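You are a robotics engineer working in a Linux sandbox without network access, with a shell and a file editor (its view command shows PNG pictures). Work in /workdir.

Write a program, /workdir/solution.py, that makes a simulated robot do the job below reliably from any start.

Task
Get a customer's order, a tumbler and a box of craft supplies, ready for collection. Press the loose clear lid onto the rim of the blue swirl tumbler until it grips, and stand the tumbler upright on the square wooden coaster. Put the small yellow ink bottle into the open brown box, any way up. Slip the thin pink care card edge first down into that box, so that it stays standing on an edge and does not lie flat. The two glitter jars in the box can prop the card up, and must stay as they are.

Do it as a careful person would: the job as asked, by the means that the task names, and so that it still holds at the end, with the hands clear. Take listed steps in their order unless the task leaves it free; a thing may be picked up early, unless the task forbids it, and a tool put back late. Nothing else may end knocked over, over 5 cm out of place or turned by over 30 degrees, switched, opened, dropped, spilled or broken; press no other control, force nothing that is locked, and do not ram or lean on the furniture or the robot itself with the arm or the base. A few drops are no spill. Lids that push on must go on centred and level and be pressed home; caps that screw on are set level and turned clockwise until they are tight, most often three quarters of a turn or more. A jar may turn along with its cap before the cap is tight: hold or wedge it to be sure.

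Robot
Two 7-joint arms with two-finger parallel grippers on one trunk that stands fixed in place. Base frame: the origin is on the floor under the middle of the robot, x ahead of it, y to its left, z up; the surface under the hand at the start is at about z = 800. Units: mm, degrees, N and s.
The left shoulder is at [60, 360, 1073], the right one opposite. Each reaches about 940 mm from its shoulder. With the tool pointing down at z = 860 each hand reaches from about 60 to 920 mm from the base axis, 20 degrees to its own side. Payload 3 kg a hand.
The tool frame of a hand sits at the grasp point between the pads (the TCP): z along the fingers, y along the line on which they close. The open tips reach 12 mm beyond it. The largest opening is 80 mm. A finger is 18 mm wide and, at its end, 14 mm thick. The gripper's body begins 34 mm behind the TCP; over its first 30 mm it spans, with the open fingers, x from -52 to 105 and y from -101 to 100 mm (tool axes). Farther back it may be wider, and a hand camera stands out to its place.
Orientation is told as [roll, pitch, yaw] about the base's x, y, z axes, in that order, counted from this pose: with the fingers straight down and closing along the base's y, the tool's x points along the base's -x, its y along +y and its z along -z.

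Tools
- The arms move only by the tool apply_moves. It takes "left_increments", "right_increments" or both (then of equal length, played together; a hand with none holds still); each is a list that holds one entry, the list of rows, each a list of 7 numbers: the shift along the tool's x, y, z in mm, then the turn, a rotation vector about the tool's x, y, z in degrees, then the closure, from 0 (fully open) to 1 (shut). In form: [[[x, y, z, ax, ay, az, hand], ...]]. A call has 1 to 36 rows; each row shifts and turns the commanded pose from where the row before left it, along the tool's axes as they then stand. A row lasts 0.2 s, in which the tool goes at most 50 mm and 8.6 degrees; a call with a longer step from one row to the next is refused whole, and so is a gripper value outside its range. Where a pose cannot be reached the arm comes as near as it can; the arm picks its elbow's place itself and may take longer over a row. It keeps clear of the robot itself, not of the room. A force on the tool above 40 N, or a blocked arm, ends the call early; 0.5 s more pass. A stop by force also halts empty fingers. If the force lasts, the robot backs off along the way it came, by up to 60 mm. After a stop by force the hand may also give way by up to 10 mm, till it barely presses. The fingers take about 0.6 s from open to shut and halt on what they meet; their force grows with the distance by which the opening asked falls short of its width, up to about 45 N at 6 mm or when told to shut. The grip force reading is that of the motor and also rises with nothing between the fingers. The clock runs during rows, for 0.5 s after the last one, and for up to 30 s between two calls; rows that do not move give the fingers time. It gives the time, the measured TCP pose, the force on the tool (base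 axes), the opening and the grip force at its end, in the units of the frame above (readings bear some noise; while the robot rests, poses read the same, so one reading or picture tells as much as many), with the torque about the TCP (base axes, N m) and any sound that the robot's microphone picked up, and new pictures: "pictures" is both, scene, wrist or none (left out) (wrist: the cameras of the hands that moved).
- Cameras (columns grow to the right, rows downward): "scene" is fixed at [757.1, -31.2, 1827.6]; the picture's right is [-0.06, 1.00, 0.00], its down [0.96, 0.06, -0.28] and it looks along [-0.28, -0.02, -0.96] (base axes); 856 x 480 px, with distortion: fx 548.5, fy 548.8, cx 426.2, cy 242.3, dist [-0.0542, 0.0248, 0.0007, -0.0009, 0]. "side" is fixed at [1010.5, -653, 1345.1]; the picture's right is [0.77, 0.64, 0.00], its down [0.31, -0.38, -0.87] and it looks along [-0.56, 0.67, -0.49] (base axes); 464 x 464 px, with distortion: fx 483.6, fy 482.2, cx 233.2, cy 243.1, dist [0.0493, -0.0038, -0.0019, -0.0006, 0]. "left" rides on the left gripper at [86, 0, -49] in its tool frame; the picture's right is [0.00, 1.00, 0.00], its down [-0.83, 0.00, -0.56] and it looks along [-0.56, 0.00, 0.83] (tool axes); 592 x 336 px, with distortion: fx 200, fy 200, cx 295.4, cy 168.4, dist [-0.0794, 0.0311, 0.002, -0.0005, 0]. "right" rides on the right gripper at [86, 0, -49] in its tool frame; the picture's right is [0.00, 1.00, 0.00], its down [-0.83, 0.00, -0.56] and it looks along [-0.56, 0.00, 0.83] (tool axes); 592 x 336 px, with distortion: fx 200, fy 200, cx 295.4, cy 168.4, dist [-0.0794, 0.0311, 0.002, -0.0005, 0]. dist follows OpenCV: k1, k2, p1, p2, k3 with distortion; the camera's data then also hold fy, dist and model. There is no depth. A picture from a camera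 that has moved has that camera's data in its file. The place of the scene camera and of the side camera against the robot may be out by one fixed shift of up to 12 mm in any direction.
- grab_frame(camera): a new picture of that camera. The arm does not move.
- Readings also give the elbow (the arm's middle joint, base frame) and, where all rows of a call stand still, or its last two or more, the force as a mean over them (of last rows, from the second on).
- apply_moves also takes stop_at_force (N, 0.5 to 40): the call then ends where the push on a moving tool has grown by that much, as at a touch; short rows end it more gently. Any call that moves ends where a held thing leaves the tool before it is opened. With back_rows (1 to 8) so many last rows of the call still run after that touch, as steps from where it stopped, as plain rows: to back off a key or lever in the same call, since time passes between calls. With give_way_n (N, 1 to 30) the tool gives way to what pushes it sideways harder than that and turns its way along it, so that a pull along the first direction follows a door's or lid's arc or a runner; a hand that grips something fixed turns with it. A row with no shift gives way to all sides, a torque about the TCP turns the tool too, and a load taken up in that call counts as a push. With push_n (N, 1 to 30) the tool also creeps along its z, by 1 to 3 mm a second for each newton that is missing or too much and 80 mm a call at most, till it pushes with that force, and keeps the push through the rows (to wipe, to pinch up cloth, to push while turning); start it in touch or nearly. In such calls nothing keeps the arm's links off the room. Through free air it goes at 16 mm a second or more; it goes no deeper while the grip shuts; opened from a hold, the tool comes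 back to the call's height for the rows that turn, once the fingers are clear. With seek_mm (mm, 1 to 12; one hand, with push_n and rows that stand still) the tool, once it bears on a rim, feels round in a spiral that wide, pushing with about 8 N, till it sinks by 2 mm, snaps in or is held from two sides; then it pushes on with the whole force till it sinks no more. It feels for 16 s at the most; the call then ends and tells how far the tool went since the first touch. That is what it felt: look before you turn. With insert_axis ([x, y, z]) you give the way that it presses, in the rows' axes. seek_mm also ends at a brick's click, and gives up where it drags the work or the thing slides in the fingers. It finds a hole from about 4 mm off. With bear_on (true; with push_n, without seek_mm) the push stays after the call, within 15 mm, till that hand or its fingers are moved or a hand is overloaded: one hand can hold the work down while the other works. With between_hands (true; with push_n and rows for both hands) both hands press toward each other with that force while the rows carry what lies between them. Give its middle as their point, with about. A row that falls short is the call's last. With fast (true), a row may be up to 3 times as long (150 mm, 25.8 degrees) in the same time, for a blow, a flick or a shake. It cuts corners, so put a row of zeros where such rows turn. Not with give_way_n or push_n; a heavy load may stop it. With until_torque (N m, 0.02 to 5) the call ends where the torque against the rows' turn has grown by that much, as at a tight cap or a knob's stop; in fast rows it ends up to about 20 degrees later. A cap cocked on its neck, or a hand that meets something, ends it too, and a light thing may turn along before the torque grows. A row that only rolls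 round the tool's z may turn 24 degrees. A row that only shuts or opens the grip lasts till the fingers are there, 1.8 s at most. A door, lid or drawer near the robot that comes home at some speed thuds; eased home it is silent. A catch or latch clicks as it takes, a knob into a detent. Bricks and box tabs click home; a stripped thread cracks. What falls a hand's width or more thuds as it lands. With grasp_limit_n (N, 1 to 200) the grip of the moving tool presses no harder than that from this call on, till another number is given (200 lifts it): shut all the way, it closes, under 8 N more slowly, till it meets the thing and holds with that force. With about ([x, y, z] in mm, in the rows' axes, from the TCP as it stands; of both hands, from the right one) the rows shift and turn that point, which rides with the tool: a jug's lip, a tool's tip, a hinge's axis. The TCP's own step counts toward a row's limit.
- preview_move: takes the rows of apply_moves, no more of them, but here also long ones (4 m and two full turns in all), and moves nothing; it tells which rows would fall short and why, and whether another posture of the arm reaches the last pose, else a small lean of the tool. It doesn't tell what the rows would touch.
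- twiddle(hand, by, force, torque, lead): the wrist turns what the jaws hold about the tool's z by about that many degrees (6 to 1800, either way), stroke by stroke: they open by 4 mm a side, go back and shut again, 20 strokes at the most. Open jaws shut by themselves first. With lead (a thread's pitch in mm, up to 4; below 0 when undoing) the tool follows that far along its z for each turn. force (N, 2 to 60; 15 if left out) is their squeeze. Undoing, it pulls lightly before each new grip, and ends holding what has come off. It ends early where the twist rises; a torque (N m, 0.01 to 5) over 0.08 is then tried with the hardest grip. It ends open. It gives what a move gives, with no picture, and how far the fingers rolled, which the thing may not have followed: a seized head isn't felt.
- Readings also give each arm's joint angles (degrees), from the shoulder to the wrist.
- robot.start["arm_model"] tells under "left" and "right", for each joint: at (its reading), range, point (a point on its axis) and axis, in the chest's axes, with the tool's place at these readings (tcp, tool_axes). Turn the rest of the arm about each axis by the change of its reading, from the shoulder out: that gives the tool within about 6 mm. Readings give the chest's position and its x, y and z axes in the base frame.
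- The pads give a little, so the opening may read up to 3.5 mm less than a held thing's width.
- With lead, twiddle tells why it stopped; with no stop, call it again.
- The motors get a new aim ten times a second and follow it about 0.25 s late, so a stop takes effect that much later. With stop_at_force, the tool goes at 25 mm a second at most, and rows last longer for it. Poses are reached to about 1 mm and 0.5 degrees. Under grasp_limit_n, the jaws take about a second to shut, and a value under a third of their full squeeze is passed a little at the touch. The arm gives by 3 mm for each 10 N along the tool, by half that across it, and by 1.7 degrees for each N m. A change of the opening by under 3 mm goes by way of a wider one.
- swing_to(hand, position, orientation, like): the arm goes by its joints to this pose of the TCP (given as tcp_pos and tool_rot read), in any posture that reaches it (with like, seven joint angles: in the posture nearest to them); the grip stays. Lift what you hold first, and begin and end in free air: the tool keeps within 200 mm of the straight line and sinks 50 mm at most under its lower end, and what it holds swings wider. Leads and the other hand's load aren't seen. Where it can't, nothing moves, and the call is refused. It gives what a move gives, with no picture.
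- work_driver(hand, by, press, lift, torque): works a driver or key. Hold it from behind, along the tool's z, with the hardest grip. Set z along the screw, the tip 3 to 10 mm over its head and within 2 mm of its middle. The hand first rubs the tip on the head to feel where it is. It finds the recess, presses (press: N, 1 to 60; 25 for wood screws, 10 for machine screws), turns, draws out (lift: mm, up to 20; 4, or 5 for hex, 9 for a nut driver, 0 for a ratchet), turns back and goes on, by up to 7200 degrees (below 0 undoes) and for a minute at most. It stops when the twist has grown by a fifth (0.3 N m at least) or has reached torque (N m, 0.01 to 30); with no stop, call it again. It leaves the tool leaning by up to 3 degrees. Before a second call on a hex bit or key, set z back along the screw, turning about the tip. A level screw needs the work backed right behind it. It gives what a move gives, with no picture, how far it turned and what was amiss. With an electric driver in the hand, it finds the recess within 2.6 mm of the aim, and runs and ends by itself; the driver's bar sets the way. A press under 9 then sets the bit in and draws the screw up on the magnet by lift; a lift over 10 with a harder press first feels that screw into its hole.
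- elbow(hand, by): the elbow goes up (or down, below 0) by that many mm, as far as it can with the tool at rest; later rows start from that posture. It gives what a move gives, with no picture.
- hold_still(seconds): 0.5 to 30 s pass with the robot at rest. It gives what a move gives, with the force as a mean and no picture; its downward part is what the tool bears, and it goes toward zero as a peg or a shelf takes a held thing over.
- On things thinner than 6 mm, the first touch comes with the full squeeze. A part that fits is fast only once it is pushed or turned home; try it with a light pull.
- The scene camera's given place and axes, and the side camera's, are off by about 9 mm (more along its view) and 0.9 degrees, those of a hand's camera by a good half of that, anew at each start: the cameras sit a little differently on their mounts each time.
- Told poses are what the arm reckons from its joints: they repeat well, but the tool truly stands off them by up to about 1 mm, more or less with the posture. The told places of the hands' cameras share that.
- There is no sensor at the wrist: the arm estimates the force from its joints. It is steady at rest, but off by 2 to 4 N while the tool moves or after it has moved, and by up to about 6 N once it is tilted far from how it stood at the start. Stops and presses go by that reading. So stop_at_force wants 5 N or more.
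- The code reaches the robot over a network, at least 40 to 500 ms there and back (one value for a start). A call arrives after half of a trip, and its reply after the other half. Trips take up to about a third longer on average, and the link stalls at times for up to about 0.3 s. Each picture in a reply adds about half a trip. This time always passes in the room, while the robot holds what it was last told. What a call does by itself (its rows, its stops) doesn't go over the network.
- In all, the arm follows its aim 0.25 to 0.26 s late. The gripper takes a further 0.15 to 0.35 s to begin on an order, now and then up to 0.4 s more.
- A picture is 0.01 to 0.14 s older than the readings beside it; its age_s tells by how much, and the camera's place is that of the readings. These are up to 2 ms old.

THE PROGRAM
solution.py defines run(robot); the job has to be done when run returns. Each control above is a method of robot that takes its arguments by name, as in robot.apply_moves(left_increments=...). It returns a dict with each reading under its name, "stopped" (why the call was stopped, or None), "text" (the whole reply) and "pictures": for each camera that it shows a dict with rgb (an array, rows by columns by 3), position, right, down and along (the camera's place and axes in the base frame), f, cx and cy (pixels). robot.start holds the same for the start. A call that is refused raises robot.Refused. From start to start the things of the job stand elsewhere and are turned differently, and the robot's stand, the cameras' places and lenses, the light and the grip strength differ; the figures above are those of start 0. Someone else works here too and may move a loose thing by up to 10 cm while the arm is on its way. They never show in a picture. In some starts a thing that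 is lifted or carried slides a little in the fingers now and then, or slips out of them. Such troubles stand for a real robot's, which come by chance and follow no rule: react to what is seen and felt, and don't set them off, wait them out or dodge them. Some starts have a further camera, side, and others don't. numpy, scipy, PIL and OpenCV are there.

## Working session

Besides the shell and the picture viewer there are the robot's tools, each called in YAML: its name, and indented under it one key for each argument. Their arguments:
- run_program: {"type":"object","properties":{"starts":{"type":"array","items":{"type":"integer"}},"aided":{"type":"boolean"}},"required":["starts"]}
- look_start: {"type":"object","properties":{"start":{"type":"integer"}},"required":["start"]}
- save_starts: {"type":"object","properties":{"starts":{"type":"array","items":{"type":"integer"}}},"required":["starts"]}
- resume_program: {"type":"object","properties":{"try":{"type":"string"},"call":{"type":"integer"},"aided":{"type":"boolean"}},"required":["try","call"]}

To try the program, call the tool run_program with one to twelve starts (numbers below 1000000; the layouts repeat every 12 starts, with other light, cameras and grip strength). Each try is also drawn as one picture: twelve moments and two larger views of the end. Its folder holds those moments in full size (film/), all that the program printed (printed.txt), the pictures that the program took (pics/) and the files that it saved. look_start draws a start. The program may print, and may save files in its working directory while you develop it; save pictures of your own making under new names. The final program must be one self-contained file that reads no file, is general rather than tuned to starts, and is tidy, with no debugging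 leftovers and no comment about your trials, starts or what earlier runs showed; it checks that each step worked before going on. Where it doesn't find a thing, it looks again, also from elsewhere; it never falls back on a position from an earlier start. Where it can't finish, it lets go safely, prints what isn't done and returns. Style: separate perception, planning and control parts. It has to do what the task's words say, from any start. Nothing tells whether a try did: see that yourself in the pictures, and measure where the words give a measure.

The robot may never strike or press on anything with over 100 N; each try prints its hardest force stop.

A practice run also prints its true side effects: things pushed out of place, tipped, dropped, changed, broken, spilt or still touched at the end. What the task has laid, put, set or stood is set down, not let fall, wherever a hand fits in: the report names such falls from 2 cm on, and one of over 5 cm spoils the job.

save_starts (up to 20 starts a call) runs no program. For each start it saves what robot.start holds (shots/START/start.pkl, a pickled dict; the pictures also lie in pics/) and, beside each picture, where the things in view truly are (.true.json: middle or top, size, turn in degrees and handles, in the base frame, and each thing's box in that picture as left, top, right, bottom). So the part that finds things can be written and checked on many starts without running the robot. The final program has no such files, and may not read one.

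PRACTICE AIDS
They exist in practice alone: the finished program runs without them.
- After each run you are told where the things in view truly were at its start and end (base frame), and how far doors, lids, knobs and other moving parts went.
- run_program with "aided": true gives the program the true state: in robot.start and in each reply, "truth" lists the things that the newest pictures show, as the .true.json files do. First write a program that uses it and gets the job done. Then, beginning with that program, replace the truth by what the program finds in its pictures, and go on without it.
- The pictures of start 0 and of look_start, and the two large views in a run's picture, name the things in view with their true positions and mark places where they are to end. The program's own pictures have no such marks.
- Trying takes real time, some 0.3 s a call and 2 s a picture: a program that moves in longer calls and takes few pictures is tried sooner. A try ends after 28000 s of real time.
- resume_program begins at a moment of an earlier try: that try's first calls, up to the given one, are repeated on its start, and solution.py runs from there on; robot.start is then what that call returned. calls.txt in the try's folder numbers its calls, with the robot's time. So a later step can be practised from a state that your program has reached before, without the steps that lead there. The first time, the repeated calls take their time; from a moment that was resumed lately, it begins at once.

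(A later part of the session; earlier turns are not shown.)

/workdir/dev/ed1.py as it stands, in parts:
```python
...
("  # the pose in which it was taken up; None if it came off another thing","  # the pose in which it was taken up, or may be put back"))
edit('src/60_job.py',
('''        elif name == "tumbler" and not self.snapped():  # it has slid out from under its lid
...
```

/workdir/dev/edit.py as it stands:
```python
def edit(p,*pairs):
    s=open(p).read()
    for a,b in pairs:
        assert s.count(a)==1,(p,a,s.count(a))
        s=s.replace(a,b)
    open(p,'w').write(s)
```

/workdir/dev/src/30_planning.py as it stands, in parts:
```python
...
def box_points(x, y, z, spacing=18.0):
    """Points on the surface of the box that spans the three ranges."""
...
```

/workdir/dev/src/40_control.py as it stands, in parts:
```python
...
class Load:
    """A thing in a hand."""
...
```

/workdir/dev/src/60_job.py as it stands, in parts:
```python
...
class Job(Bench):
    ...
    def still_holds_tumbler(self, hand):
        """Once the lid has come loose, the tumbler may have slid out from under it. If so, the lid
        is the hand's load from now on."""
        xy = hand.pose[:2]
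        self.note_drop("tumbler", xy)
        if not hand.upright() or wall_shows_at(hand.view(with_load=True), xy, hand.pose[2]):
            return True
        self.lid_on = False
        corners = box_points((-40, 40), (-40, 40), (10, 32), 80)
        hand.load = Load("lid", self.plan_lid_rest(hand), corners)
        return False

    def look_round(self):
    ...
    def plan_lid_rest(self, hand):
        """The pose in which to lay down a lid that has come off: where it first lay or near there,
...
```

```bash
cd /workdir/dev; cat src/30_planning.py src/32_visits.py
```

```text
# ----------------------------------------------------------------------------------------------
# Planning
# ----------------------------------------------------------------------------------------------

def box_points(x, y, z, spacing=18.0):
    """Points on the surface of the box that spans the three ranges."""
    ticks = [np.linspace(a, b, int(np.ceil((b - a) / spacing)) + 1) for a, b in (x, y, z)]
    points = grid(*ticks)
    surface = np.ones(points.shape[:3], bool)
    surface[1:-1, 1:-1, 1:-1] = False
    return points[surface]


OPEN = 80.0  # the widest opening
FINGERTIP = 12.3  # beyond the grasp point
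GRIPPER_BODY = np.vstack([box_points((-22, 22), (-101, 101), (-64, -34)),
                          box_points((-32, 32), (-104, 104), (-100, -64)),
                          box_points((-52, -22), (-22, 22), (-80, -34)),
                          box_points((62, 108), (-24, 24), (-85, -34))])


class ArmModel:
    """Kinematics and rough shape of one arm."""

    def __init__(self, start, side):
        model, chest = start["arm_model"][side], np.array(start["chest position"])
        self.zero = np.array(model["at"])
        self.low, self.high = np.array(model["range"], float).T
        self.low[3] = 30.0  # the elbow is stretched out here
        self.points = np.array(model["point"]) + chest
        self.shoulder = self.points[0, :2]
        self.axes = np.array(model["axis"]) / np.linalg.norm(model["axis"], axis=1)[:, None]
        self.cross = np.array([np.cross(np.eye(3), axis) for axis in self.axes])
        self.tcp = np.array(model["tcp"]) + chest
        self.tool = np.array(model["tool_axes"]).T
        self.mirror = 1.0 if side == "right" else -1.0

    def forward(self, joints):
        """The tool's place and axes, and a point on each joint's axis and its direction."""
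        angles = np.radians(joints - self.zero)[:, None, None]
        turns = (np.eye(3) + np.sin(angles) * self.cross
                 + (1 - np.cos(angles)) * self.cross @ self.cross)
        rotation, shift, points, axes = np.eye(3), np.zeros(3), [], []
        for turn, point, axis in zip(turns, self.points, self.axes):
            points.append(rotation @ point + shift)
            axes.append(rotation @ axis)
            rotation = rotation @ turn
            shift = points[-1] - rotation @ point
        return rotation @ self.tcp + shift, rotation @ self.tool, np.array(points), np.array(axes)

    def solve(self, pose, joints, rounds=12):
        """The nearby joint angles that give the pose, or None."""
        wanted = tool_axes(pose)
        for _ in range(rounds):
            tcp, tool, points, axes = self.forward(joints)
            error = np.r_[(pose[:3] - tcp) / 300, Rotation.from_matrix(wanted @ tool.T).as_rotvec()]
            if np.linalg.norm(error) < 3e-3:
                return joints
            jacobian = np.vstack([np.cross(axes, tcp - points).T / 300, axes.T])
            change = jacobian.T @ np.linalg.solve(jacobian @ jacobian.T + 1e-3 * np.eye(6), error)
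            change = np.degrees(change)
            joints = joints + change * min(1.0, 20 / np.abs(change).max())
        return None

    def may_reach(self, pose):
        """A quick test that rules out poses that are plainly too far off."""
        axis = tool_axes(pose)[:, 2]
        offset = pose[:3] - 207 * axis - self.points[0]
        along = offset @ axis
        return np.hypot(along, np.sqrt(offset @ offset - along ** 2) - 88) < 712

    def has_slack(self, joints, margin=8.0):
        return joints is not None and min((joints - self.low).min(),
                                          (self.high - joints).min()) > margin

    def balls(self, joints):
        """Centres and radii of balls that cover the arm from the elbow to the gripper."""
        tcp, tool, points, axes = self.forward(joints)
        elbow, wrist = points[3], points[5]
        forearm, inward = axes[4] * self.mirror, axes[5] * self.mirror
        balls = [(tcp - tool[:, 2] * back, 52) for back in (135, 170, 207, 240)]
        balls += [(tcp - tool[:, 2] * 128 + tool[:, 1] * across, 34) for across in (-55, 55)]
        balls += [(wrist, 60), (wrist + inward * 70, 60), (elbow, 95)]
        balls += [(wrist - forearm * back + inward * out, radius)
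                  for back, out, radius in ((70, 90, 45), (140, 70, 55), (210, 20, 70),
                                            (290, 0, 70))]
        return np.array([b[0] for b in balls]), np.array([b[1] for b in balls], float)


@dataclass
class Block:
    """An upright obstacle: a rectangle, widened all round by radius, up to the height top."""
    xy: np.ndarray
    top: float
    half: tuple = (0.0, 0.0)
    radius: float = 0.0
    yaw: float = 0.0

    def gaps(self, points):
        beyond = np.abs((points[:, :2] - self.xy) @ turn_matrix(self.yaw)) - self.half
        side = (np.linalg.norm(np.maximum(beyond, 0), axis=1)
                + np.minimum(beyond.max(axis=1), 0) - self.radius)
        above = points[:, 2] - self.top
        return (np.hypot(np.maximum(side, 0), np.maximum(above, 0))
                + np.minimum(np.maximum(side, above), 0))


def least_gap(points, obstacles, radii=0.0):
    return min([np.inf] + [(obstacle.gaps(points) - radii).min() for obstacle in obstacles])


def gripper_gap(pose, obstacles):
    return least_gap(GRIPPER_BODY @ tool_axes(pose).T + pose[:3], obstacles)


def finger_gap(pose, opening, obstacles):
    fingers = box_points((-9, 9), (-opening / 2 - 24, opening / 2 + 24), (-20, FINGERTIP))
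    return least_gap(fingers @ tool_axes(pose).T + pose[:3], obstacles)


def rehearse(model, joints, route, obstacles):
    """The least room that the arm has along the route; minus infinity if it cannot follow it."""
    room = np.inf
    for start, goal in zip(route, route[1:]):
        for pose in between(start, goal, 60, 20):
            joints = model.solve(pose, joints)
            if not model.has_slack(joints):
                return -np.inf
            centres, radii = model.balls(joints)
            room = min(room, gripper_gap(pose, obstacles), least_gap(centres, obstacles, radii))
    return room


def route_over(start, goal, blocks, hang):
    """The way up, across and down for a hand whose load hangs down that far."""
    change = np.abs(goal - start)
    if np.hypot(*change[:2]) < 20 and change[3:].max() < 5:
        return [goal]
    line = lift(np.linspace(start[:2], goal[:2], 12), TABLE)
    height = hang + max([CLUTTER] + [b.top + 15 for b in blocks if b.gaps(line).min() < 140])
    return [at_height(start, max(height, start[2])), at_height(goal, max(height, goal[2])), goal]


def alike(pose, other):
    """Whether the gripper takes up much the same room in the two poses."""
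    return (distance(pose[:2], other[:2]) < 55 and abs(pose[2] - other[2]) < 12
            and abs(wrap(pose[5] - other[5], 180)) < 12)


def choose(options, blocks, wanted=20.0, last_hang=0.0):
    """Of the options (a hand and the poses that it is to visit), the first that leaves the wanted
    room all the way, or else the roomiest. On its last leg the hand has a load that hangs down
    by last_hang."""
    best, most = None, 3.0
    for hand, stops in options:
        if min(gripper_gap(stop, blocks) for stop in stops) <= most:
            continue
        if not all(hand.model.may_reach(stop) for stop in stops):
            continue
        if any(alike(stop, end) for stop in stops for end in hand.dead_ends):
            continue
        route = [hand.pose]
        for stop in stops:
            hang = max(hand.hang(), last_hang * (stop is stops[-1]))
            route += route_over(route[-1], stop, blocks, hang)
        room = rehearse(hand.model, hand.joints, route, blocks)
        if room >= wanted:
            return hand, stops
        if room > most + 1:
            best, most = (hand, stops), room
    if best is None:
        raise Setback("no way to reach the place was found")
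    return best


def grip_pose(point, yaw, pitch=0.0, roll=0.0, ahead=0.0):
    """The pose at which the point lies on the tool's axis, that far ahead of the grasp point."""
    return backed(make_pose(point, point[2], yaw, pitch, roll), ahead)


def windings(yaw, period=360.0):
    """The yaws within the wrist's range that are the same as this one, the least wound first."""
    yaws = wrap(yaw, period) + period * np.arange(-15, 16)
    return sorted(yaws[np.abs(yaws) < 230], key=abs)


def stances(hands, *pitch_groups):
    """Hands, yaws and pitches with which to take hold of a round thing, the plainest first."""
    return [(hand, yaw, pitch) for pitches in pitch_groups for hand in hands
            for pitch in pitches for yaw in windings(0.0, 15.0) if abs(yaw) <= 180]


# Joint angles that suit a hand that is parked, points down, lies on its side, or points ahead
PARKED_POSTURE = np.array([-4.0, -34, -7, 132, -4, 82, -10])
DOWN_POSTURE = np.array([15.0, 10, 5, 100, 0, 75, -60])
LEVEL_POSTURE = np.array([40.0, 40, 10, 145, -110, 100, 90])
AHEAD_POSTURE = np.array([25.0, -12, 6, 135, -117, 54, -48])


# Each of the following gives options for choose. Where a hand works on a thing, its first pose is
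# the one from which it looks at it.

def vantages(hands, shape, place, turn=0.0, up=0.0):
    """Poses from which a hand's camera sees the thing well: a box across its long side, a wall
    from some way off, other things from above."""
    back, above = {WALL.cue: (80, 55), RIM.cue: (0, 110)}.get(shape.cue, (0, 160))
    yaws = np.add(place[2] + 90, [0, 15, -15]) if shape is BOX else [0, 30, -30, 60, -60]
    for pitch, hand, more, yaw in itertools.product((0, -20, -40), hands, (0, 90, 180), yaws):
        yaw = wrap(yaw, 180) + turn
        point = lift(place[:2] - back * heading(yaw), shape.top)
        pose = grip_pose(point, yaw, pitch, ahead=above + up + more)
        if pose[2] > CLUTTER + hand.hang() - 20:
            yield hand, [pose]


def circuit_poses(hand, xy, yaw, z):
    """Poses over a thing, about that yaw and height, for measuring the camera's mount."""
    for up, back, turn in itertools.product((0, 50, 110), (0, 30, -30), (0, 20, -20)):
        yield hand, [make_pose(xy + back * heading(yaw + turn), z + up, yaw + turn)]


def brim_grip(top, yaw, pitch, deep=False, off=0.0):
    """The pose in which the fingertips hold the brim of the lid with that top, so far off its
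    middle. A deep grip reaches halfway down the plug and is safer; a shallow one tells by its
    width which way up the lid is."""
    ahead = 5.0 + abs(pitch) / 8 if deep else 9.5
    return grip_pose(top - lift(off * heading(yaw), BRIM / 2), yaw, pitch, ahead=ahead)


def lid_visits(hands, top, goal, capping):
    """Look, grasp the brim, and bring the lid's top to the goal: for capping the tumbler, in a deep
    grip and by way of a tilted pose. As a last resort the grasp is off the middle, which keeps the
    hand farther from a neighbour."""
    grips = [(hand, yaw, yaw, pitch, 0)
             for hand, yaw, pitch in stances(hands, (0,), (10, -10), (20, -20), (35,))]
    grips += [(hand, yaw, last, pitch, 8)
              for hand, yaw, pitch in stances(hands, (-20,)) for last in (0, 45, -45, 90, -90)]
    for hand, yaw, last, pitch, off in grips:
        grasp = brim_grip(top, yaw, pitch, capping, off)
        end = brim_grip(goal, last, pitch, capping, off)
        by_way_of = lid_entry(end, goal)[:1] if capping else []
        yield hand, [raised(grasp, 130), grasp, *by_way_of, end]


def lid_rests(hand, tops):
    """Lay the lid that the hand holds down with its top at one of these points."""
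    for top, (_, yaw, pitch) in itertools.product(tops, stances([hand], (0,))):
        yield hand, [brim_grip(top, yaw, pitch)]


def closing_along(options, stop, angle):
    """Those options in which the fingers close along that heading at the given stop."""
    return (option for option in options if abs(wrap(option[1][stop][5] + 90 - angle, 180)) < 10)


def lid_entry(seat, top):
    """The poses that bring a lid's top to that point: the lid is tilted so that one side of its
    plug dips into the rim, pushed against the wall there, levelled, and centred."""
    yaw, pitch, rim = seat[5], seat[4], top[2] - BRIM
    brink = top[:2] + heading(yaw) * RIM.radius
    toe = (lift(brink, rim - PLUG) - seat[:3]) @ tool_axes(seat)
    poses = []
    for ahead, height, tilt in ((-7, 20, 13), (-7, 7, 13), (-7, -4.7, 13), (5, -4.7, 13),
                                (5.3, -4.7, 4), (5.5, -3.2, 0), (0, -3.2, 0)):
        pose = make_pose(brink + heading(yaw) * ahead, rim + height, yaw, pitch + tilt)
        poses.append(shifted(pose, -tool_axes(pose) @ toe))
    return poses


def press_visits(hands, top):
    """Touch the middle of the lid's top with shut fingers."""
    for hand, yaw, pitch in [(hands[0], hands[0].pose[5], 0)] + stances(hands, (0,), (15, -15)):
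        yield hand, [grip_pose(top, yaw, pitch, ahead=FINGERTIP)]


def top_grasps(hands, wall, place, goal):
    """Look, grasp the tumbler from above, just under its lid, and stand it on that point."""
    way = goal - lift(place[:2], wall.low)
    for hand, yaw, pitch in stances(hands, (0,), (10, -10)):
        grasp = grip_pose(lift(place[:2], wall.top - (11 if pitch else 16)), yaw, pitch,
                          ahead=5 if pitch else 0)
        look = shifted(grasp, lift(-80 * heading(yaw), 70))
        yield hand, [look, grasp, shifted(grasp, way)]


def side_grasps(hands, wall, place, goal):
    """The same with the hand pointing ahead, its camera on top, which reaches farther."""
    for hand, aside in itertools.product(hands, (40, 30, 50)):
        first, last = (bearing(hand.model.shoulder, xy) + (aside - 180) * hand.outward
                       for xy in (place, goal))
        grasp = grip_pose(lift(place[:2], wall.top - 22), first, 90, ahead=6)
        stand = grip_pose(raised(goal, grasp[2] - wall.low), last, 90, ahead=6)
        yield hand, [raised(backed(grasp, 120), 15), grasp, stand]


def righted(pose, offset):
    """The pose that plumbs a held tumbler whose base is off by that much."""
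    x, y = np.degrees(offset @ turn_matrix(pose[5]) / (pose[2] - COASTER.top))
    return pose + [0, 0, 0, -y, x, 0]


def bottle_visits(hand, bottle, yaw, blocks):
    """Look, and grasp the bottle's cap, at that yaw if it can be."""
    for _, yaw, _ in [(hand, yaw, 0)] + stances([hand], (0,)):
        grasp = make_pose(bottle, CAP.top - 6, yaw)
        if finger_gap(grasp, 50, blocks) > 3:
            yield hand, [raised(grasp, 100), grasp]


def laying_visits(hands, bottle, spot):
    """Look, grasp the fallen bottle, and lay it down on a free spot with its cap pointing ahead
    and outward, which suits the wrist. Where there is no room to grasp it across, the fingertips
    pinch it between its bottom and the top of its cap, one of them resting on the nozzle."""
    aim = 45 * np.sign(spot[1])
    grips = [(along, 0, 0, 1.5) for along in (-18, -34, 19)]
    grips += [(-18, turn, 0, 1.5) for turn in (25, -25)]
    grips += [(-10, 90, pitch, FINGERTIP + 3.5) for pitch in (0, 20, -20, 35, -35)]
    for (along, turn, pitch, ahead), hand in itertools.product(grips, hands):
        points = lift([bottle[:2] + along * heading(bottle[2]), spot + (along + 20) * heading(aim)],
                      TABLE + FALLEN.half[1])
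        for yaw in windings(bottle[2] + turn, 180):
            grasp = grip_pose(points[0], yaw, pitch, ahead=ahead)
            for last in windings(yaw + aim - bottle[2]):
                laid = grip_pose(points[1], last, pitch, ahead=ahead)
                yield hand, [raised(grasp, 140), grasp, laid]


def righting_visits(hands, bottle):
    """Look, grasp the fallen bottle's cap with the tool leaning over the nozzle, and stand the
    bottle up by leaning the tool the other way."""
    cap = bottle[:2] + 21 * heading(bottle[2])
    for hand, yaw in itertools.product(hands, windings(bottle[2])):
        for last in sorted(windings(0.0, 30.0), key=lambda last: abs(last - yaw)):
            yield hand, [make_pose(cap, TABLE + 160, yaw),
                         grip_pose(lift(cap, TABLE + 14), yaw, 40, ahead=5),
                         grip_pose(lift(cap, CAP.top - 3), last, -45, ahead=5)]


def berth_visits(hands, box):
    """Stand the bottle in an end of the box, the fingers closing across the box."""
    ends = [box[:2] + heading(box[2]) * side * (BOX.half[0] - 30) for side in (-1, 1)]
    for hand in hands:
        for end in sorted(ends, key=lambda xy: distance(xy, hand.model.shoulder)):
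            for yaw in windings(box[2], 180):
                yield hand, [make_pose(end, CAP.top - 6 + BOX_FLOOR - TABLE, yaw)]


# How far inside the table's edge a thing's middle lies when it is pinched there, and how far
# ahead of the grasp point it then is
OVERHUNG = {CARD: 25.0, LID: 10.0}
PINCH_AHEAD = {CARD: 49.5, LID: 33.0}
INSIDE = 75.0  # how far inside the edge the card is turned
TURNING_ROOM = 120.0  # round the hand that turns it


def pinch_route(hand, shape, place):
    """The way by which a hand on its side comes to pinch a thing that overhangs the table."""
    pinch = grip_pose(lift(place[:2], (TABLE + shape.top) / 2), place[2] - 90 * hand.outward,
                      roll=90 * hand.outward, ahead=PINCH_AHEAD[shape])
    return [raised(backed(pinch, 50), 150), backed(pinch, 50), pinch]


def plan_pinch(hands, shape, xy, edge, blocks):
    """The hand that is to pinch the thing, and the thing's place at the table's edge for that."""
    table = Block(edge.point + heading(edge.inward) * 1000, TABLE, (1000, 2000), yaw=edge.inward)
    abreast = edge.at_depth(xy, OVERHUNG[shape])
    asides = sorted(range(-420, 421, 30), key=abs)
    for hand, aside, slant in itertools.product(hands, asides, (20, 28, 12)):
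        place = np.r_[abreast + heading(edge.inward + 90) * aside,
                      edge.inward + slant * hand.outward]
        route = pinch_route(hand, shape, place)
        last = [route[-1]] + [rolled(route[-1], 180)] * (shape is LID)
        pivot = lift([edge.at_depth(place[:2], INSIDE)], TABLE + 50)
        if (not 100 < place[1] * hand.outward < 320
                or min(gripper_gap(pose, [table]) for pose in last) < 8
                or least_gap(shape.corners(place), blocks) < 15
                or (shape is CARD and least_gap(pivot, blocks) < TURNING_ROOM)):
            continue
        joints = hand.model.solve(route[0], LEVEL_POSTURE, rounds=40)
        if hand.model.has_slack(joints, 12) and rehearse(hand.model, joints, route, blocks) > 25:
            return hand, place
    raise Setback(f"there is no room at the table's edge to take the {shape.name}")


def plan_card_turn(hand, blocks):
    """The way by which the pinched card goes well in over the table; the pose, pointing down, into
    which the hand then swings; and the posture for that."""
    start, model = hand.load.grasp, hand.model
    ahead, bulk = tool_axes(start)[:2, 2], np.vstack([GRIPPER_BODY, hand.load.corners])
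    plans = []
    for far, up in itertools.product((150, 100, 60), (220, 280)):
        route = [shifted(start, lift(by * ahead, z)) for by, z in ((40, 50), (40, 130), (far, up))]
        upright = make_pose(start[:2] + (far + 25) * ahead, TABLE + up + 50, -90 * hand.outward)
        first = model.solve(route[-1], hand.joints, rounds=40)
        last = model.solve(upright, DOWN_POSTURE, rounds=40)
        if first is not None and last is not None:
            swing = [model.forward(joints) for joints in np.linspace(first, last, 11)]
            room = min(least_gap(bulk @ tool.T + tcp, blocks) for tcp, tool, _, _ in swing)
            plans.append((min(room, 20), route, upright, last))
    if not plans:
        raise Setback("no way to turn the card upright was found")
    return max(plans, key=lambda plan: plan[0])[1:]


def next_slide(card, goal, edge):
    """Where to slide the card next on its way to the goal, and whether it is to turn on the way;
    None once it is there. It is only turned while it lies wholly on the table, near the edge."""
    askew = abs(wrap(goal[2] - card[2], 180))
    astray = abs((goal - card)[:2] @ heading(edge.inward + 90))
    depth = edge.depth(card[:2])
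    if askew < (5 if depth > 50 else 8):
        return None if astray < 15 and abs(depth - OVERHUNG[CARD]) < 3 else (goal, False)
    return np.r_[edge.at_depth(goal[:2], INSIDE), goal[2]], -13 < depth - INSIDE < 6


def slide_visits(hand, card, goal, turning, edge):
    """Look, set both fingertips on the card, and slide it: spread along it, so that it turns with
    them, or close together across it. Near the edge they bear on the half that has the table
    under it. They go a little too far, since the card lags behind them."""
    turn = 1.08 * wrap(goal[2] - card[2], 180) * turning
    lead = (goal - card)[:2] * min(0.2, 7 / max(distance(goal[:2], card[:2]), 1))
    inward = heading(edge.inward + wrap(card[2] - edge.inward, 180))
    near_edge = min(edge.depth(goal[:2]), edge.depth(card[:2])) < 50
    offset = inward * (25 if near_edge else 0)
    along, across = windings(card[2] + 90, 180), windings(card[2], 180)
    for yaw in along if turning else across + windings(card[2], 15):
        start = make_pose(card[:2] + offset, CARD.top + FINGERTIP, yaw)
        end = make_pose(goal[:2] + offset + lead, start[2], yaw + turn)
        yield hand, [raised(start, 110), start, end]


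def slot_visits(hand, box, jars, bottle, corners):
    """Slip the card down between the jars and a long wall, on the side away from the bottle and
    leaning a little, till its lowest corner is just over the floor."""
    middle = box[:2] + heading(box[2]) * ((np.mean(jars, axis=0) - box[:2]) @ heading(box[2]))
    sides = sorted((heading(box[2] + turn) for turn in (90, -90)), key=lambda side: side[0])
    if bottle is not None:
        sides.sort(key=lambda side: distance(bottle, middle + 35 * side) < 65)
    lowest = corners[np.argmax(corners[:, 2])]
    foot = [lowest[0] - CARD.half[1] * np.sign(lowest[0] - corners[:, 0].mean()), 0, lowest[2]]
    for side, lean, yaw in itertools.product(sides, (6.0, -6.0), windings(box[2], 180)):
        roll = lean * np.sign(side @ heading(yaw + 90))
        slot = make_pose(middle + side * (34.5 + 0.75 * lean), BOX_FLOOR + 12, yaw, roll=roll)
        slot = shifted(slot, -tool_axes(slot) @ foot)
        yield hand, [backed(slot, 105), slot]
```

```bash
cd /workdir/dev; cat src/40_control.py src/50_bench.py; cat build.sh exp.sh mk_resume.py
```

```text
# ----------------------------------------------------------------------------------------------
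# Control
# ----------------------------------------------------------------------------------------------

@dataclass
class Load:
    """A thing in a hand."""
    name: str
    grasp: np.ndarray  # the pose in which it was taken up, or may be put back
    corners: np.ndarray  # in the tool's axes


class Hand:
    """One arm with its gripper and camera, and their newest readings."""

    def __init__(self, robot, side, sounds, dead_ends):
        self.robot, self.side = robot, side
        self.outward = 1.0 if side == "left" else -1.0
        self.model = ArmModel(robot.start, side)
        self.mount = None  # of the camera, once measured
        self.opening = OPEN  # as last asked for
        self.load = None
        self.sounds, self.dead_ends = sounds, dead_ends  # shared with the other hand
        self.read(robot.start, 0.0)

    def read(self, reply, near_yaw):
        self.pose = read_pose(reply[self.side + "_tcp_pos"], reply[self.side + "_tool_rot"],
                              near_yaw)
        self.joints = np.array(reply[self.side + "_joint angles"])
        self.width = reply[self.side + "_width"]
        self.force = np.array(reply[self.side + "_force"])  # DBG
        self.stopped = reply["stopped"]
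        heard = str(reply.get("heard") or "")
        self.sounds += [sound for sound in ("snap", "pop") if sound in heard]
        if self.load and ("left the tool" in str(self.stopped) or not self.holds(self.load.name)):
            name, self.load = self.load.name, None
            raise Slip(name, self.pose[:2])
        if self.load and self.load.name == "tumbler" and "pop" in heard:
            raise Setback("the lid has come loose")

    def holds(self, name):
        least, most = GRIP_WIDTHS[name]
        return least <= self.width <= most

    def hang(self):
        """How far the hand, with its load, reaches down from the grasp point."""
        if not self.load:
            return 50.0
        return max(-(self.load.corners @ tool_axes(self.pose)[2]).min(), 25.0)

    def upright(self):
        return np.hypot(*self.pose[3:5]) < 60

    def command(self, control, near_yaw, **arguments):
        try:
            reply = control(**arguments)
        except self.robot.Refused as refusal:
            raise Setback(f"a move of the {self.side} arm was refused: {refusal}") from refusal
        self.read(reply, near_yaw)

    def play(self, poses, **options):
        """One call through the poses."""
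        rows = []
        for start, goal in zip([self.pose] + poses, poses):
            axes = tool_axes(start)
            turn = Rotation.from_matrix(axes.T @ tool_axes(goal)).as_rotvec(degrees=True)
            rows.append(np.r_[axes.T @ (goal - start)[:3], turn, 1 - self.opening / OPEN].tolist())
        self.command(self.robot.apply_moves, (self.pose[5] + poses[-1][5]) / 2,
                     **{self.side + "_increments": [rows]}, **options)

    def follow(self, route, step=40.0, turn=7.0, **options):
        """Moves through the route's poses. Tells whether nothing stopped it."""
        poses = []
        for goal in route:
            poses += between(poses[-1] if poses else self.pose, goal, step, turn)
        for i in range(0, len(poses), 30):
            self.play(poses[i:i + 30], **options)
            if self.stopped:
                return False
        return True

    def move(self, *route, step=40.0, **options):
        """Moves through free air."""
        if not self.follow(route, step, **options):
            raise Setback(f"the {self.side} hand has met something")
        if distance(self.pose[:3], route[-1][:3]) > 12:
            raise Setback(f"the {self.side} hand did not get where it should")

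    def settle(self, pose, within=1.0):
        """Moves to a pose close by and trims what is left over."""
        self.move(pose, step=15)
        for _ in range(3):
            left = pose - self.pose
            if np.hypot(*left[:2]) > within or np.abs(left[3:]).max() > 0.4:
                self.play([self.pose + 0.7 * left])

    def lower(self, by, force=6.0, step=3.0):
        """Goes straight down until it meets something. Tells whether it did."""
        return not self.follow([raised(self.pose, -by)], step, stop_at_force=force)

    def come_down_to(self, grasp):
        """Tells whether the open fingers got down to the grasp without meeting anything."""
        for above in (22, 0):
            self.settle(at_height(grasp, self.pose[2]), within=0.4)
            if self.lower(self.pose[2] - grasp[2] - above, force=8, step=4):
                self.dead_ends.append(grasp)
                return False
        self.settle(grasp, within=0.4)
        return True

    def rise(self, by, step=20.0):
        self.move(raised(self.pose, by), step=step)

    def swing(self, pose, like):
        """Goes to the pose by the joints, into the posture nearest to like."""
        angles = attitude(pose).as_euler("xyz", degrees=True)
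        self.command(self.robot.swing_to, pose[5], hand=self.side, position=pose[:3].tolist(),
                     orientation=angles.tolist(), like=like.tolist())
        if self.stopped:
            raise Setback(f"the {self.side} hand has met something")

    def open(self, opening=OPEN):
        self.opening, self.load = opening, None
        self.play([self.pose])

    def let_go(self, opening):
        """Opens and draws back; from the tumbler sideways first, so that the fingers do not catch
        under the brim of its lid."""
        tight = self.load is not None and self.load.name == "tumbler" and self.upright()
        self.open(opening)
        if tight:
            self.follow([shifted(self.pose, -45 * heading(self.pose[5]))], step=8)
        self.follow([backed(self.pose, 70)], step=15)

    def take(self, name, corners, force=200.0):
        """Shuts the fingers on the thing with these corners."""
        self.opening = 0.0
        self.play([self.pose], grasp_limit_n=force)
        self.play([self.pose] * 2)
        if not self.holds(name):
            raise Setback(f"the {self.side} hand did not get hold of the {name}")
        self.load = Load(name, self.pose, (corners - self.pose[:3]) @ tool_axes(self.pose))

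    def picture(self):
        """A picture taken once the hand has come to rest."""
        self.play([self.pose])
        return self.robot.grab_frame(camera=self.side)["pictures"][self.side]

    def view(self, picture=None, with_load=False):
        """What the hand's camera sees, but for the hand itself and, as a rule, its load."""
        view = View(picture or self.picture(), self.mount)
        self.hide_fingers(view)
        if self.load and not with_load:
            self.hide(view, self.load.corners)
        return view

    def hide(self, view, points):
        view.hide(points @ tool_axes(self.pose).T + self.pose[:3])

    def hide_fingers(self, view):
        inner, slack = self.width / 2, 7.0 if self.mount is None else 2.5
        self.hide(view, box_points((-30, 24), (-100, 100), (-40, -33), 200))
        tip = box_points((-9 - slack, 9 + slack), (inner - slack, inner + 15 + slack),
                         (-6, 12 + slack), 50)
        root = box_points((-12, 12 + slack), (inner - slack, inner + 28 + slack), (-34, -30), 50)
        for sign in (-1, 1):
            self.hide(view, np.vstack([tip, root]) * [1, sign, 1])


class Bench:
    """The two hands and what is known of the table: finds things, and gets hands to them."""

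    def __init__(self, robot):
        self.robot = robot
        self.sounds = []  # the lid's snaps and pops
        self.dead_ends = []  # poses on the way down to which a hand has met something
        self.hands = [Hand(robot, side, self.sounds, self.dead_ends) for side in ("right", "left")]
        self.busy = self.hands[0]  # the hand that was last sent out
        # By each thing's name: the shape by which it shows at present, where it last stood on
        # the table, and where it was when it slipped out of a hand
        self.shapes = {shape.name: shape for shape in (RIM, LID, COASTER, BOX, CAP, CARD)}
        self.places, self.dropped = {}, {}
        self.jars = []
        self.mistaken = []  # shapes, and spots at which a closer look did not find them
        self.survey_views = []

    def standing(self):
        """The places of the things that are not in a hand."""
        held = [hand.load.name for hand in self.hands if hand.load]
        return {name: place for name, place in self.places.items() if name not in held}

    def block(self, name):
        shape, place = self.shapes[name], self.places[name]
        return Block(place[:2], shape.crown, shape.half, shape.radius + shape.beside, place[2])

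    def blocks(self, *but):
        """The things on the table as obstacles, but for the flat card and those named."""
        return [self.block(name) for name in self.standing() if name not in ("card", *but)]

    def on_tumbler(self, shape):
        """A shape that goes with the tumbler, raised if the tumbler stands on the coaster."""
        return shape.higher(self.shapes["tumbler"].foot - TABLE)

    def nearest_hands(self, place):
        return sorted(self.hands, key=lambda hand: distance(hand.model.shoulder, place[:2]))

    # Getting about

    def other(self, hand):
        return self.hands[hand is self.hands[0]]

    def park(self, hand):
        """Takes the arm out of the way, and into its usual posture."""
        rest = make_pose((420, 450 * hand.outward), TABLE + 400, 0)
        if not hand.upright():
            hand.follow([at_height(hand.pose, TABLE + 400)])
        elif distance(hand.pose, rest) > 20:
            hand.follow([at_height(hand.pose, max(hand.pose[2], RAISED_WALL.top + 65))])
            hand.move(rest)
        if np.abs(hand.joints - PARKED_POSTURE).max() > 20:
            try:
                hand.swing(rest, PARKED_POSTURE)
            except Setback:
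                hand.move(rest)

    def travel(self, hand, pose):
        self.park(self.other(hand))
        self.busy = hand
        if not hand.load:
            hand.opening = OPEN
        hand.move(*route_over(hand.pose, pose, self.blocks(), hand.hang()))

    def swing_out(self, hand, pose, posture):
        """Brings the hand over the pose, pointing down, and swings it into that pose."""
        self.travel(hand, make_pose(pose, max(pose[2], TABLE + 250), np.clip(pose[5], -90, 90)))
        hand.swing(pose, posture)

    def look_from(self, options):
        """Takes a hand to the first of the poses that is to be had, and gives its view."""
        hand, (pose,) = choose(options, self.blocks())
        self.travel(hand, pose)
        return hand.view()

    # Finding things

    def survey(self):
        """Looks over the table with the arms out of the way."""
        for hand in self.hands:
            self.park(hand)
        scene = self.robot.grab_frame(camera="scene")["pictures"]["scene"]
        self.survey_views = [hand.view() for hand in self.hands] + [View(scene)]

    def outlooks(self, name):
        """Further views of the table, one by one; first of where the thing has dropped."""
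        spots = [((430, 150), 0), ((430, -200), 0), ((600, 380), -60), ((600, -420), 60),
                 ((660, 100), -140), ((660, -220), 140)]
        if name in self.dropped:
            x, y = np.clip(self.dropped[name], (450, -450), (700, 450))
            spots = [((x, y + aside), 0) for aside in (60, -60)] + spots
        for xy, yaw in spots:
            hand = self.nearest_hands(xy)[0]
            self.travel(hand, make_pose(xy, TABLE + 300, yaw))
            yield hand.view()

    def likelihood(self, shape, xy):
        """A spot counts for less where a closer look has found nothing, or far from where the
        thing has dropped, and for nothing if the shape's height does not go with the coaster."""
        if shape in (WALL, RAISED_WALL, LID, RAISED_LID) and "coaster" in self.places:
            gap = self.block("coaster").gaps(lift([xy], 0.0))[0]
            if (gap < (35 if shape.name == "lid" else 10)) != (shape in (RAISED_WALL, RAISED_LID)):
                return 0.0
        doubts = sum(other == shape and distance(spot, xy) < 40 for other, spot in self.mistaken)
        doubts += distance(self.dropped.get(shape.name, xy), xy) > 300
        return 1 / (1 + 2 * doubts)

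    def pick_out(self, name, views, least):
        """Notes the place on which the views agree. Tells whether there is one."""
        shapes = [self.shapes[name]]
        if name in self.dropped or any(shape.name == name for shape, _ in self.mistaken):
            shapes = next((guises for guises in GUISES if shapes[0] in guises), shapes)
        entries = [(votes * self.likelihood(shape, sighting.place[:2]), shape, sighting)
                   for shape in shapes for votes, sighting in agreed(views, shape)]
        votes, shape, sighting = max(entries, key=lambda entry: entry[0], default=(0, None, None))
        if votes >= least:
            self.note(shape, sighting)
        return votes >= least

    def note(self, shape, sighting):
        self.shapes[shape.name], self.places[shape.name] = shape, sighting.place
        if sighting.jars:
            self.jars = sighting.jars

    def find(self, name):
        """The thing's place; it is searched for if it is not known."""
        if name not in self.places:
            self.survey()
            views, outlooks = list(self.survey_views), self.outlooks(name)
            while not self.pick_out(name, views, 0.8):
                view = next(outlooks, None)
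                if view is not None:
                    views.append(view)
                elif self.pick_out(name, views, 0.3):
                    break
                else:
                    raise Setback(f"the {name} is nowhere to be seen")
        return self.places[name]

    def sight(self, view, name):
        """Notes the thing's place from a close view. Gives the sighting; None if the thing does
        not show round its last place."""
        tumbler = self.standing().get("tumbler")
        if name != "tumbler" and tumbler is not None:
            view.hide(RAISED_WALL.corners(tumbler, 2))
        sighting = sighting_near(view, self.shapes[name], self.places[name])
        if sighting:
            self.note(self.shapes[name], sighting)
        return sighting

    def forget(self, name):
        self.mistaken.append((self.shapes[name], self.places.pop(name)[:2]))
        raise Setback(f"the {name} is not where it was thought to be")

    def close_views(self, name):
        """Views of the thing from three sides, one by one."""
        place = self.find(name)
        for turn, up in ((0, 0), (45, 100), (-45, 100)):
            yield self.look_from(vantages(self.nearest_hands(place), self.shapes[name], place,
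                                          turn, up))

    def inspect(self, name):
        """Measures the thing's place with an empty hand. Gives the view in which it showed."""
        for view in self.close_views(name):
            if self.sight(view, name):
                return view
        return self.forget(name)

    def look_into_box(self, cue):
        """Looks for that cue in the box, from several sides if need be. Gives the view in which it
        shows and the spot; two Nones if it does not."""
        view, box = self.inspect("box"), self.places["box"]
        for along in (0, 60, -60):
            if along:
                over = shifted(box, along * heading(box[2]) + [60, 0])
                view = self.look_from(vantages(self.nearest_hands(over), BOX, over))
            spot = patch_in_box(view, box, cue)
            if spot is not None:
                return view, spot
        return None, None

    def calibrate(self, hand, name):
        """Measures how the hand's camera sits, from pictures of one thing taken all round."""
        shape, pictures, seen = self.shapes[name], [], []
        low = max(shape.top + 43, TABLE + 160)
        for yaw, z in ((0, low + 100), (-45, low), (60, low), (165, low)):
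            options = circuit_poses(hand, self.find(name)[:2], -hand.outward * yaw, z)
            self.travel(hand, choose(options, self.blocks())[1][0])
            pictures.append(hand.picture())
            seen.append(self.sight(hand.view(pictures[-1]), name) or self.forget(name))
        mount, place, miss = solve_mount(shape, pictures, seen)
        if miss < 1.5:
            seen = [fit(View(picture, mount), shape, place, (3, 2)) for picture in pictures]
            mount, place, miss = solve_mount(shape, pictures, seen)
        if not miss < 1.0:
            raise Setback(f"the pictures of the {name} do not agree")
        hand.mount, self.places[name] = mount, place

    def replan(self, plan):
        """What plan gives; if it finds no way, afresh from where the arms park."""
        try:
            return plan()
        except Setback:
            if any(hand.load or not hand.upright() for hand in self.hands):
                raise
        self.dead_ends.clear()
        for hand in self.hands:
            self.park(hand)
        return plan()

    def approach(self, name, plan):
        """Brings a hand to the first of the poses that plan gives, and looks. If the thing is
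        elsewhere by then, it plans anew. Gives the hand and the poses, set right by the look."""
        for _ in range(4):
            hand, stops = self.replan(plan)
            self.travel(hand, stops[0])
            last = self.places[name]
            if not self.sight(hand.view(), name):
                raise Setback(f"the {name} does not show where it stood")
            change = self.places[name] - last
            if np.hypot(*change[:2]) < 8 and abs(change[2]) < (6 if name == "bottle" else 3):
                return hand, [stops[0], shifted(stops[1], change[:2]), *stops[2:]]
        raise Setback(f"the {name} does not keep still")

    def confirm(self, hand, name, within=4.0):
        """A last look from close by, to see that the thing has not been moved."""
        place = self.places[name]
        sighting = refit(hand.view(), self.shapes[name], place)
        if sighting.shown > 0.15 and (sighting.borne_out < 0.3
                                      or distance(sighting.place[:2], place[:2]) > within):
            raise Setback(f"the {name} has been moved")
#!/bin/bash
cd /workdir
if [ "$1" = final ]; then cat dev/src/*.py | grep -v '# DBG$' > solution.py; else cat dev/src/*.py dev/hook.py > solution.py; fi
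python -m py_compile solution.py && wc -l solution.py; rm -rf __pycache__
#!/bin/bash
cd /workdir; cat dev/src/*.py $1 dev/hook.py > solution.py; python -m py_compile solution.py; rm -rf __pycache__
"""usage: mk_resume.py RUN 'steps' 'extra python' -> e4.py"""
from load import *
import sys
V=pickle.load(open(f'/workdir/runs/{sys.argv[1]}/views.pkl','rb'))
import re
ats=[(int(a),b) for a,b in re.findall(r'\[(\d+)\]    at (\w+)',open(f'/workdir/runs/{sys.argv[1]}/trace.txt').read())]
md={}
for v in V:
    p=v['pic']; A=np.array([p['right'],p['down'],p['along']]).T
    m=np.r_[A.T@(v['position']-p['position']),Rotation.from_matrix(A.T@v['axes']).as_rotvec(degrees=True)]
    if np.abs(m[:3]).max()>0.05 and not v.get('search'): md.setdefault([b for a,b in ats if a<=v['n']][-1],m)
ms=[md['right'],md['left']]
print(ms)
open('e4.py','w').write(f'''
def run(robot):
    job=Job(robot)
    for h,m in zip(job.hands,{[m.tolist() for m in ms[:2]]}): h.mount=np.array(m)
    {sys.argv[3]}
    for h in job.hands: h.open()
    job.survey()
    for name in job.shapes: job.pick_out(name,job.survey_views,0.8)
    print(job.places)
    for step in {sys.argv[2].split()}:
        if not job.attempt(getattr(job,step)): print('Not done',step)
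    job.attempt(job.finish)
''')
```

```bash
cd /workdir/dev; cat > /tmp/ed.py <<'EOF'
from edit import edit
edit('src/60_job.py',('''        corners = box_points((-40, 40), (-40, 40), (10, 32), 80)
        hand.load = Load("lid", self.plan_lid_rest(hand), corners)
        return False
''','''        hand.load = Load("lid", hand.load.grasp, box_points((-40, 40), (-40, 40), (10, 32), 80))
        hand.load.grasp = self.plan_lid_rest(hand)
        return False
'''))
EOF
PYTHONPATH=. python /tmp/ed.py; grep -n "pop\|Setback" ../runs/069_start2004/trace.txt | head -20; grep -n "pop\|Setback" ../runs/042_start105/trace.txt | head; cat hook.py | head -80
```

```text
18:[43] Setback: the lid has slipped out of the hand.
68:[147]        apply_moves stopped: None heard: pop
69:[147] EVENT pop None
70:[147] Setback: the tumbler has slipped out of the hand.
73:[148] Setback: no way to reach the place was found.
74:[149] Setback: no way to reach the place was found.
75:[150] Setback: no way to reach the place was found.
76:[151] Setback: no way to reach the place was found.
78:[152] Setback: no way to reach the place was found.
79:[153] Setback: no way to reach the place was found.
80:[154] Setback: no way to reach the place was found.
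82:[155] Setback: no way to reach the place was found.
83:[156] Setback: no way to reach the place was found.
84:[157] Setback: no way to reach the place was found.
85:[158] Setback: no way to reach the place was found.
86:[159] Setback: no way to reach the place was found.
87:[160] Setback: no way to reach the place was found.
88:[161] Setback: no way to reach the place was found.
89:[162] Setback: no way to reach the place was found.
54:[105]        apply_moves stopped: None heard: pop
55:[105] EVENT pop None
60:[109] Setback: the tumbler did not come to stand on the coaster.
64:[110] Setback: the tumbler has slipped out of the hand.
102:[152] Setback: the tumbler does not stand in the middle of the coaster.
116:[163] Setback: the tumbler is not where it was thought to be.
135:[208] Setback: the tumbler is nowhere to be seen.
154:[253] Setback: the tumbler is nowhere to be seen.
186:[315] Setback: the card has been moved.


# ---- development hook ----
import pickle, traceback, builtins
np.set_printoptions(precision=1, suppress=True, linewidth=200)
_NAMES={'blue swirl tumbler':'tumbler','tumbler lid':'lid','wooden coaster':'coaster','yellow ink bottle':'bottle','packing box':'box','care card':'card'}
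_out=open('trace.txt','w'); _true={}; _state={'n':0}; _views=[]
def print(*a):
    builtins.print('[%d]'%_state['n'],*a,file=_out,flush=True)
    if a and str(a[0]).startswith(('Setback','Not done','EVENT')): builtins.print('[%d]'%_state['n'],*a)
class _Spy:
    def __init__(s,robot): s._r=robot; s.start=robot.start; s.Refused=robot.Refused; s.last=robot.start; s.see(robot.start,'start'); s.rel={}
    def see(s,r,name):
        if 'left_tcp_pos' in r: s.last=r
        for t in r.get('truth',[]):
            if t['name'] in _NAMES and 'centre' in t:
                k=_NAMES[t['name']]; now=np.array([*t['centre'],t['yaw'],t['tilt']],float); old=_true.get(k); _true[k]=now
                if old is not None and (distance(old[:3],now[:3])>1.5 or abs(wrap(old[3]-now[3]))>2 or abs(old[4]-now[4])>1):
                    rel=''
                    for side in ('left','right'):
                        p=np.r_[s.last[side+'_tcp_pos'],s.last[side+'_tool_rot']]
                        if distance(p[:3],now[:3])<130: rel+=f" in {side} {(now[:3]-p[:3])@tool_axes(p)} w {s.last[side+'_width']}"
                    print('      true',k,now,rel)
                    if distance(old[:2],now[:2])>25 and abs(old[2]-now[2])<2 and all(distance(s.last[side+'_tcp_pos'],now[:3])>40 and s.last[side+'_width']>75 or s.last[side+'_tcp_pos'][2]>now[2]+20 and s.last[side+'_width']>25 and k!='tumbler' for side in ('left','right')): print('EVENT moved',k,old,now,rel)
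        if r.get('stopped') or r.get('heard'): print('      ',name,'stopped:',r.get('stopped'),'heard:',r.get('heard'))
        if r.get('heard') not in (None,'snap') or 'leaves' in str(r.get('stopped')) or 'left the' in str(r.get('stopped')): print('EVENT',r.get('heard'),r.get('stopped'))
        if 'out of reach' in r.get('text',''): print('EVENT out of reach')
    def __getattr__(s,name):
        f=getattr(s._r,name)
        def call(**kw):
            r=f(**kw); _state['n']+=1; s.see(r,name)
            if 'seek_mm' in kw: print([l for l in r['text'].split('\n') if not l.startswith(('left','right','chest','time'))])
            return r
        return call
def _keep(view,shape,last,**k):
    p=dict(view.camera.picture); p['png']=cv2.imencode('.png',p.pop('rgb'))[1]
    _views.append(dict(n=_state['n'],shape=shape.name,cue=shape.cue,pic=p,last=last,true=dict(_true),clear=cv2.imencode('.png',view.clear)[1],position=view.camera.position,axes=view.camera.axes,**k))
_sight=Bench.sight
def _sight2(self,view,name):
    shape=self.shapes[name]; last=self.places[name].copy(); r=_sight(self,view,name); t=_true.get(name)
    print('   see',name,shape.cue,shape.top,None if r is None else (r.place, 'q %.2f'%r.quality,'err',None if t is None else r.place[:2]-t[:2]))
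    _keep(view,shape,last)
    return r
Bench.sight=_sight2
_refit=refit
def refit(view,shape,place):
    last=place.copy(); r=_refit(view,shape,place); t=_true.get(shape.name)
    print('   refit',shape.name,r.place-last, 'q %.2f shown %.2f borne %.2f'%(r.quality,r.shown,r.borne_out),'err',None if t is None else r.place[:2]-t[:2])
    _keep(view,shape,last,refit=True)
    return r
_pick=Bench.pick_out
def _pick2(self,name,views,least):
    r=_pick(self,name,views,least); t=_true.get(name)
    if name in self.dropped or not r:
        print('   pick',name,len(views),r and (self.shapes[name].cue,self.shapes[name].top,self.places[name]),'true',t)
        for v in (views if len(views)==3 else views[-1:]): _keep(v,self.shapes[name],None,search=True)
    return r
Bench.pick_out=_pick2
_travel=Bench.travel
def _travel2(self,hand,pose,*a,**k):
    _travel(self,hand,pose,*a,**k); print('   at',hand.side,hand.pose,hand.joints.round())
Bench.travel=_travel2
_run=run
def run(robot):
    try: _run(_Spy(robot))
    finally:
        print('END',{k:v for k,v in _true.items()}); pickle.dump(_views,open('views.pkl','wb'))
```

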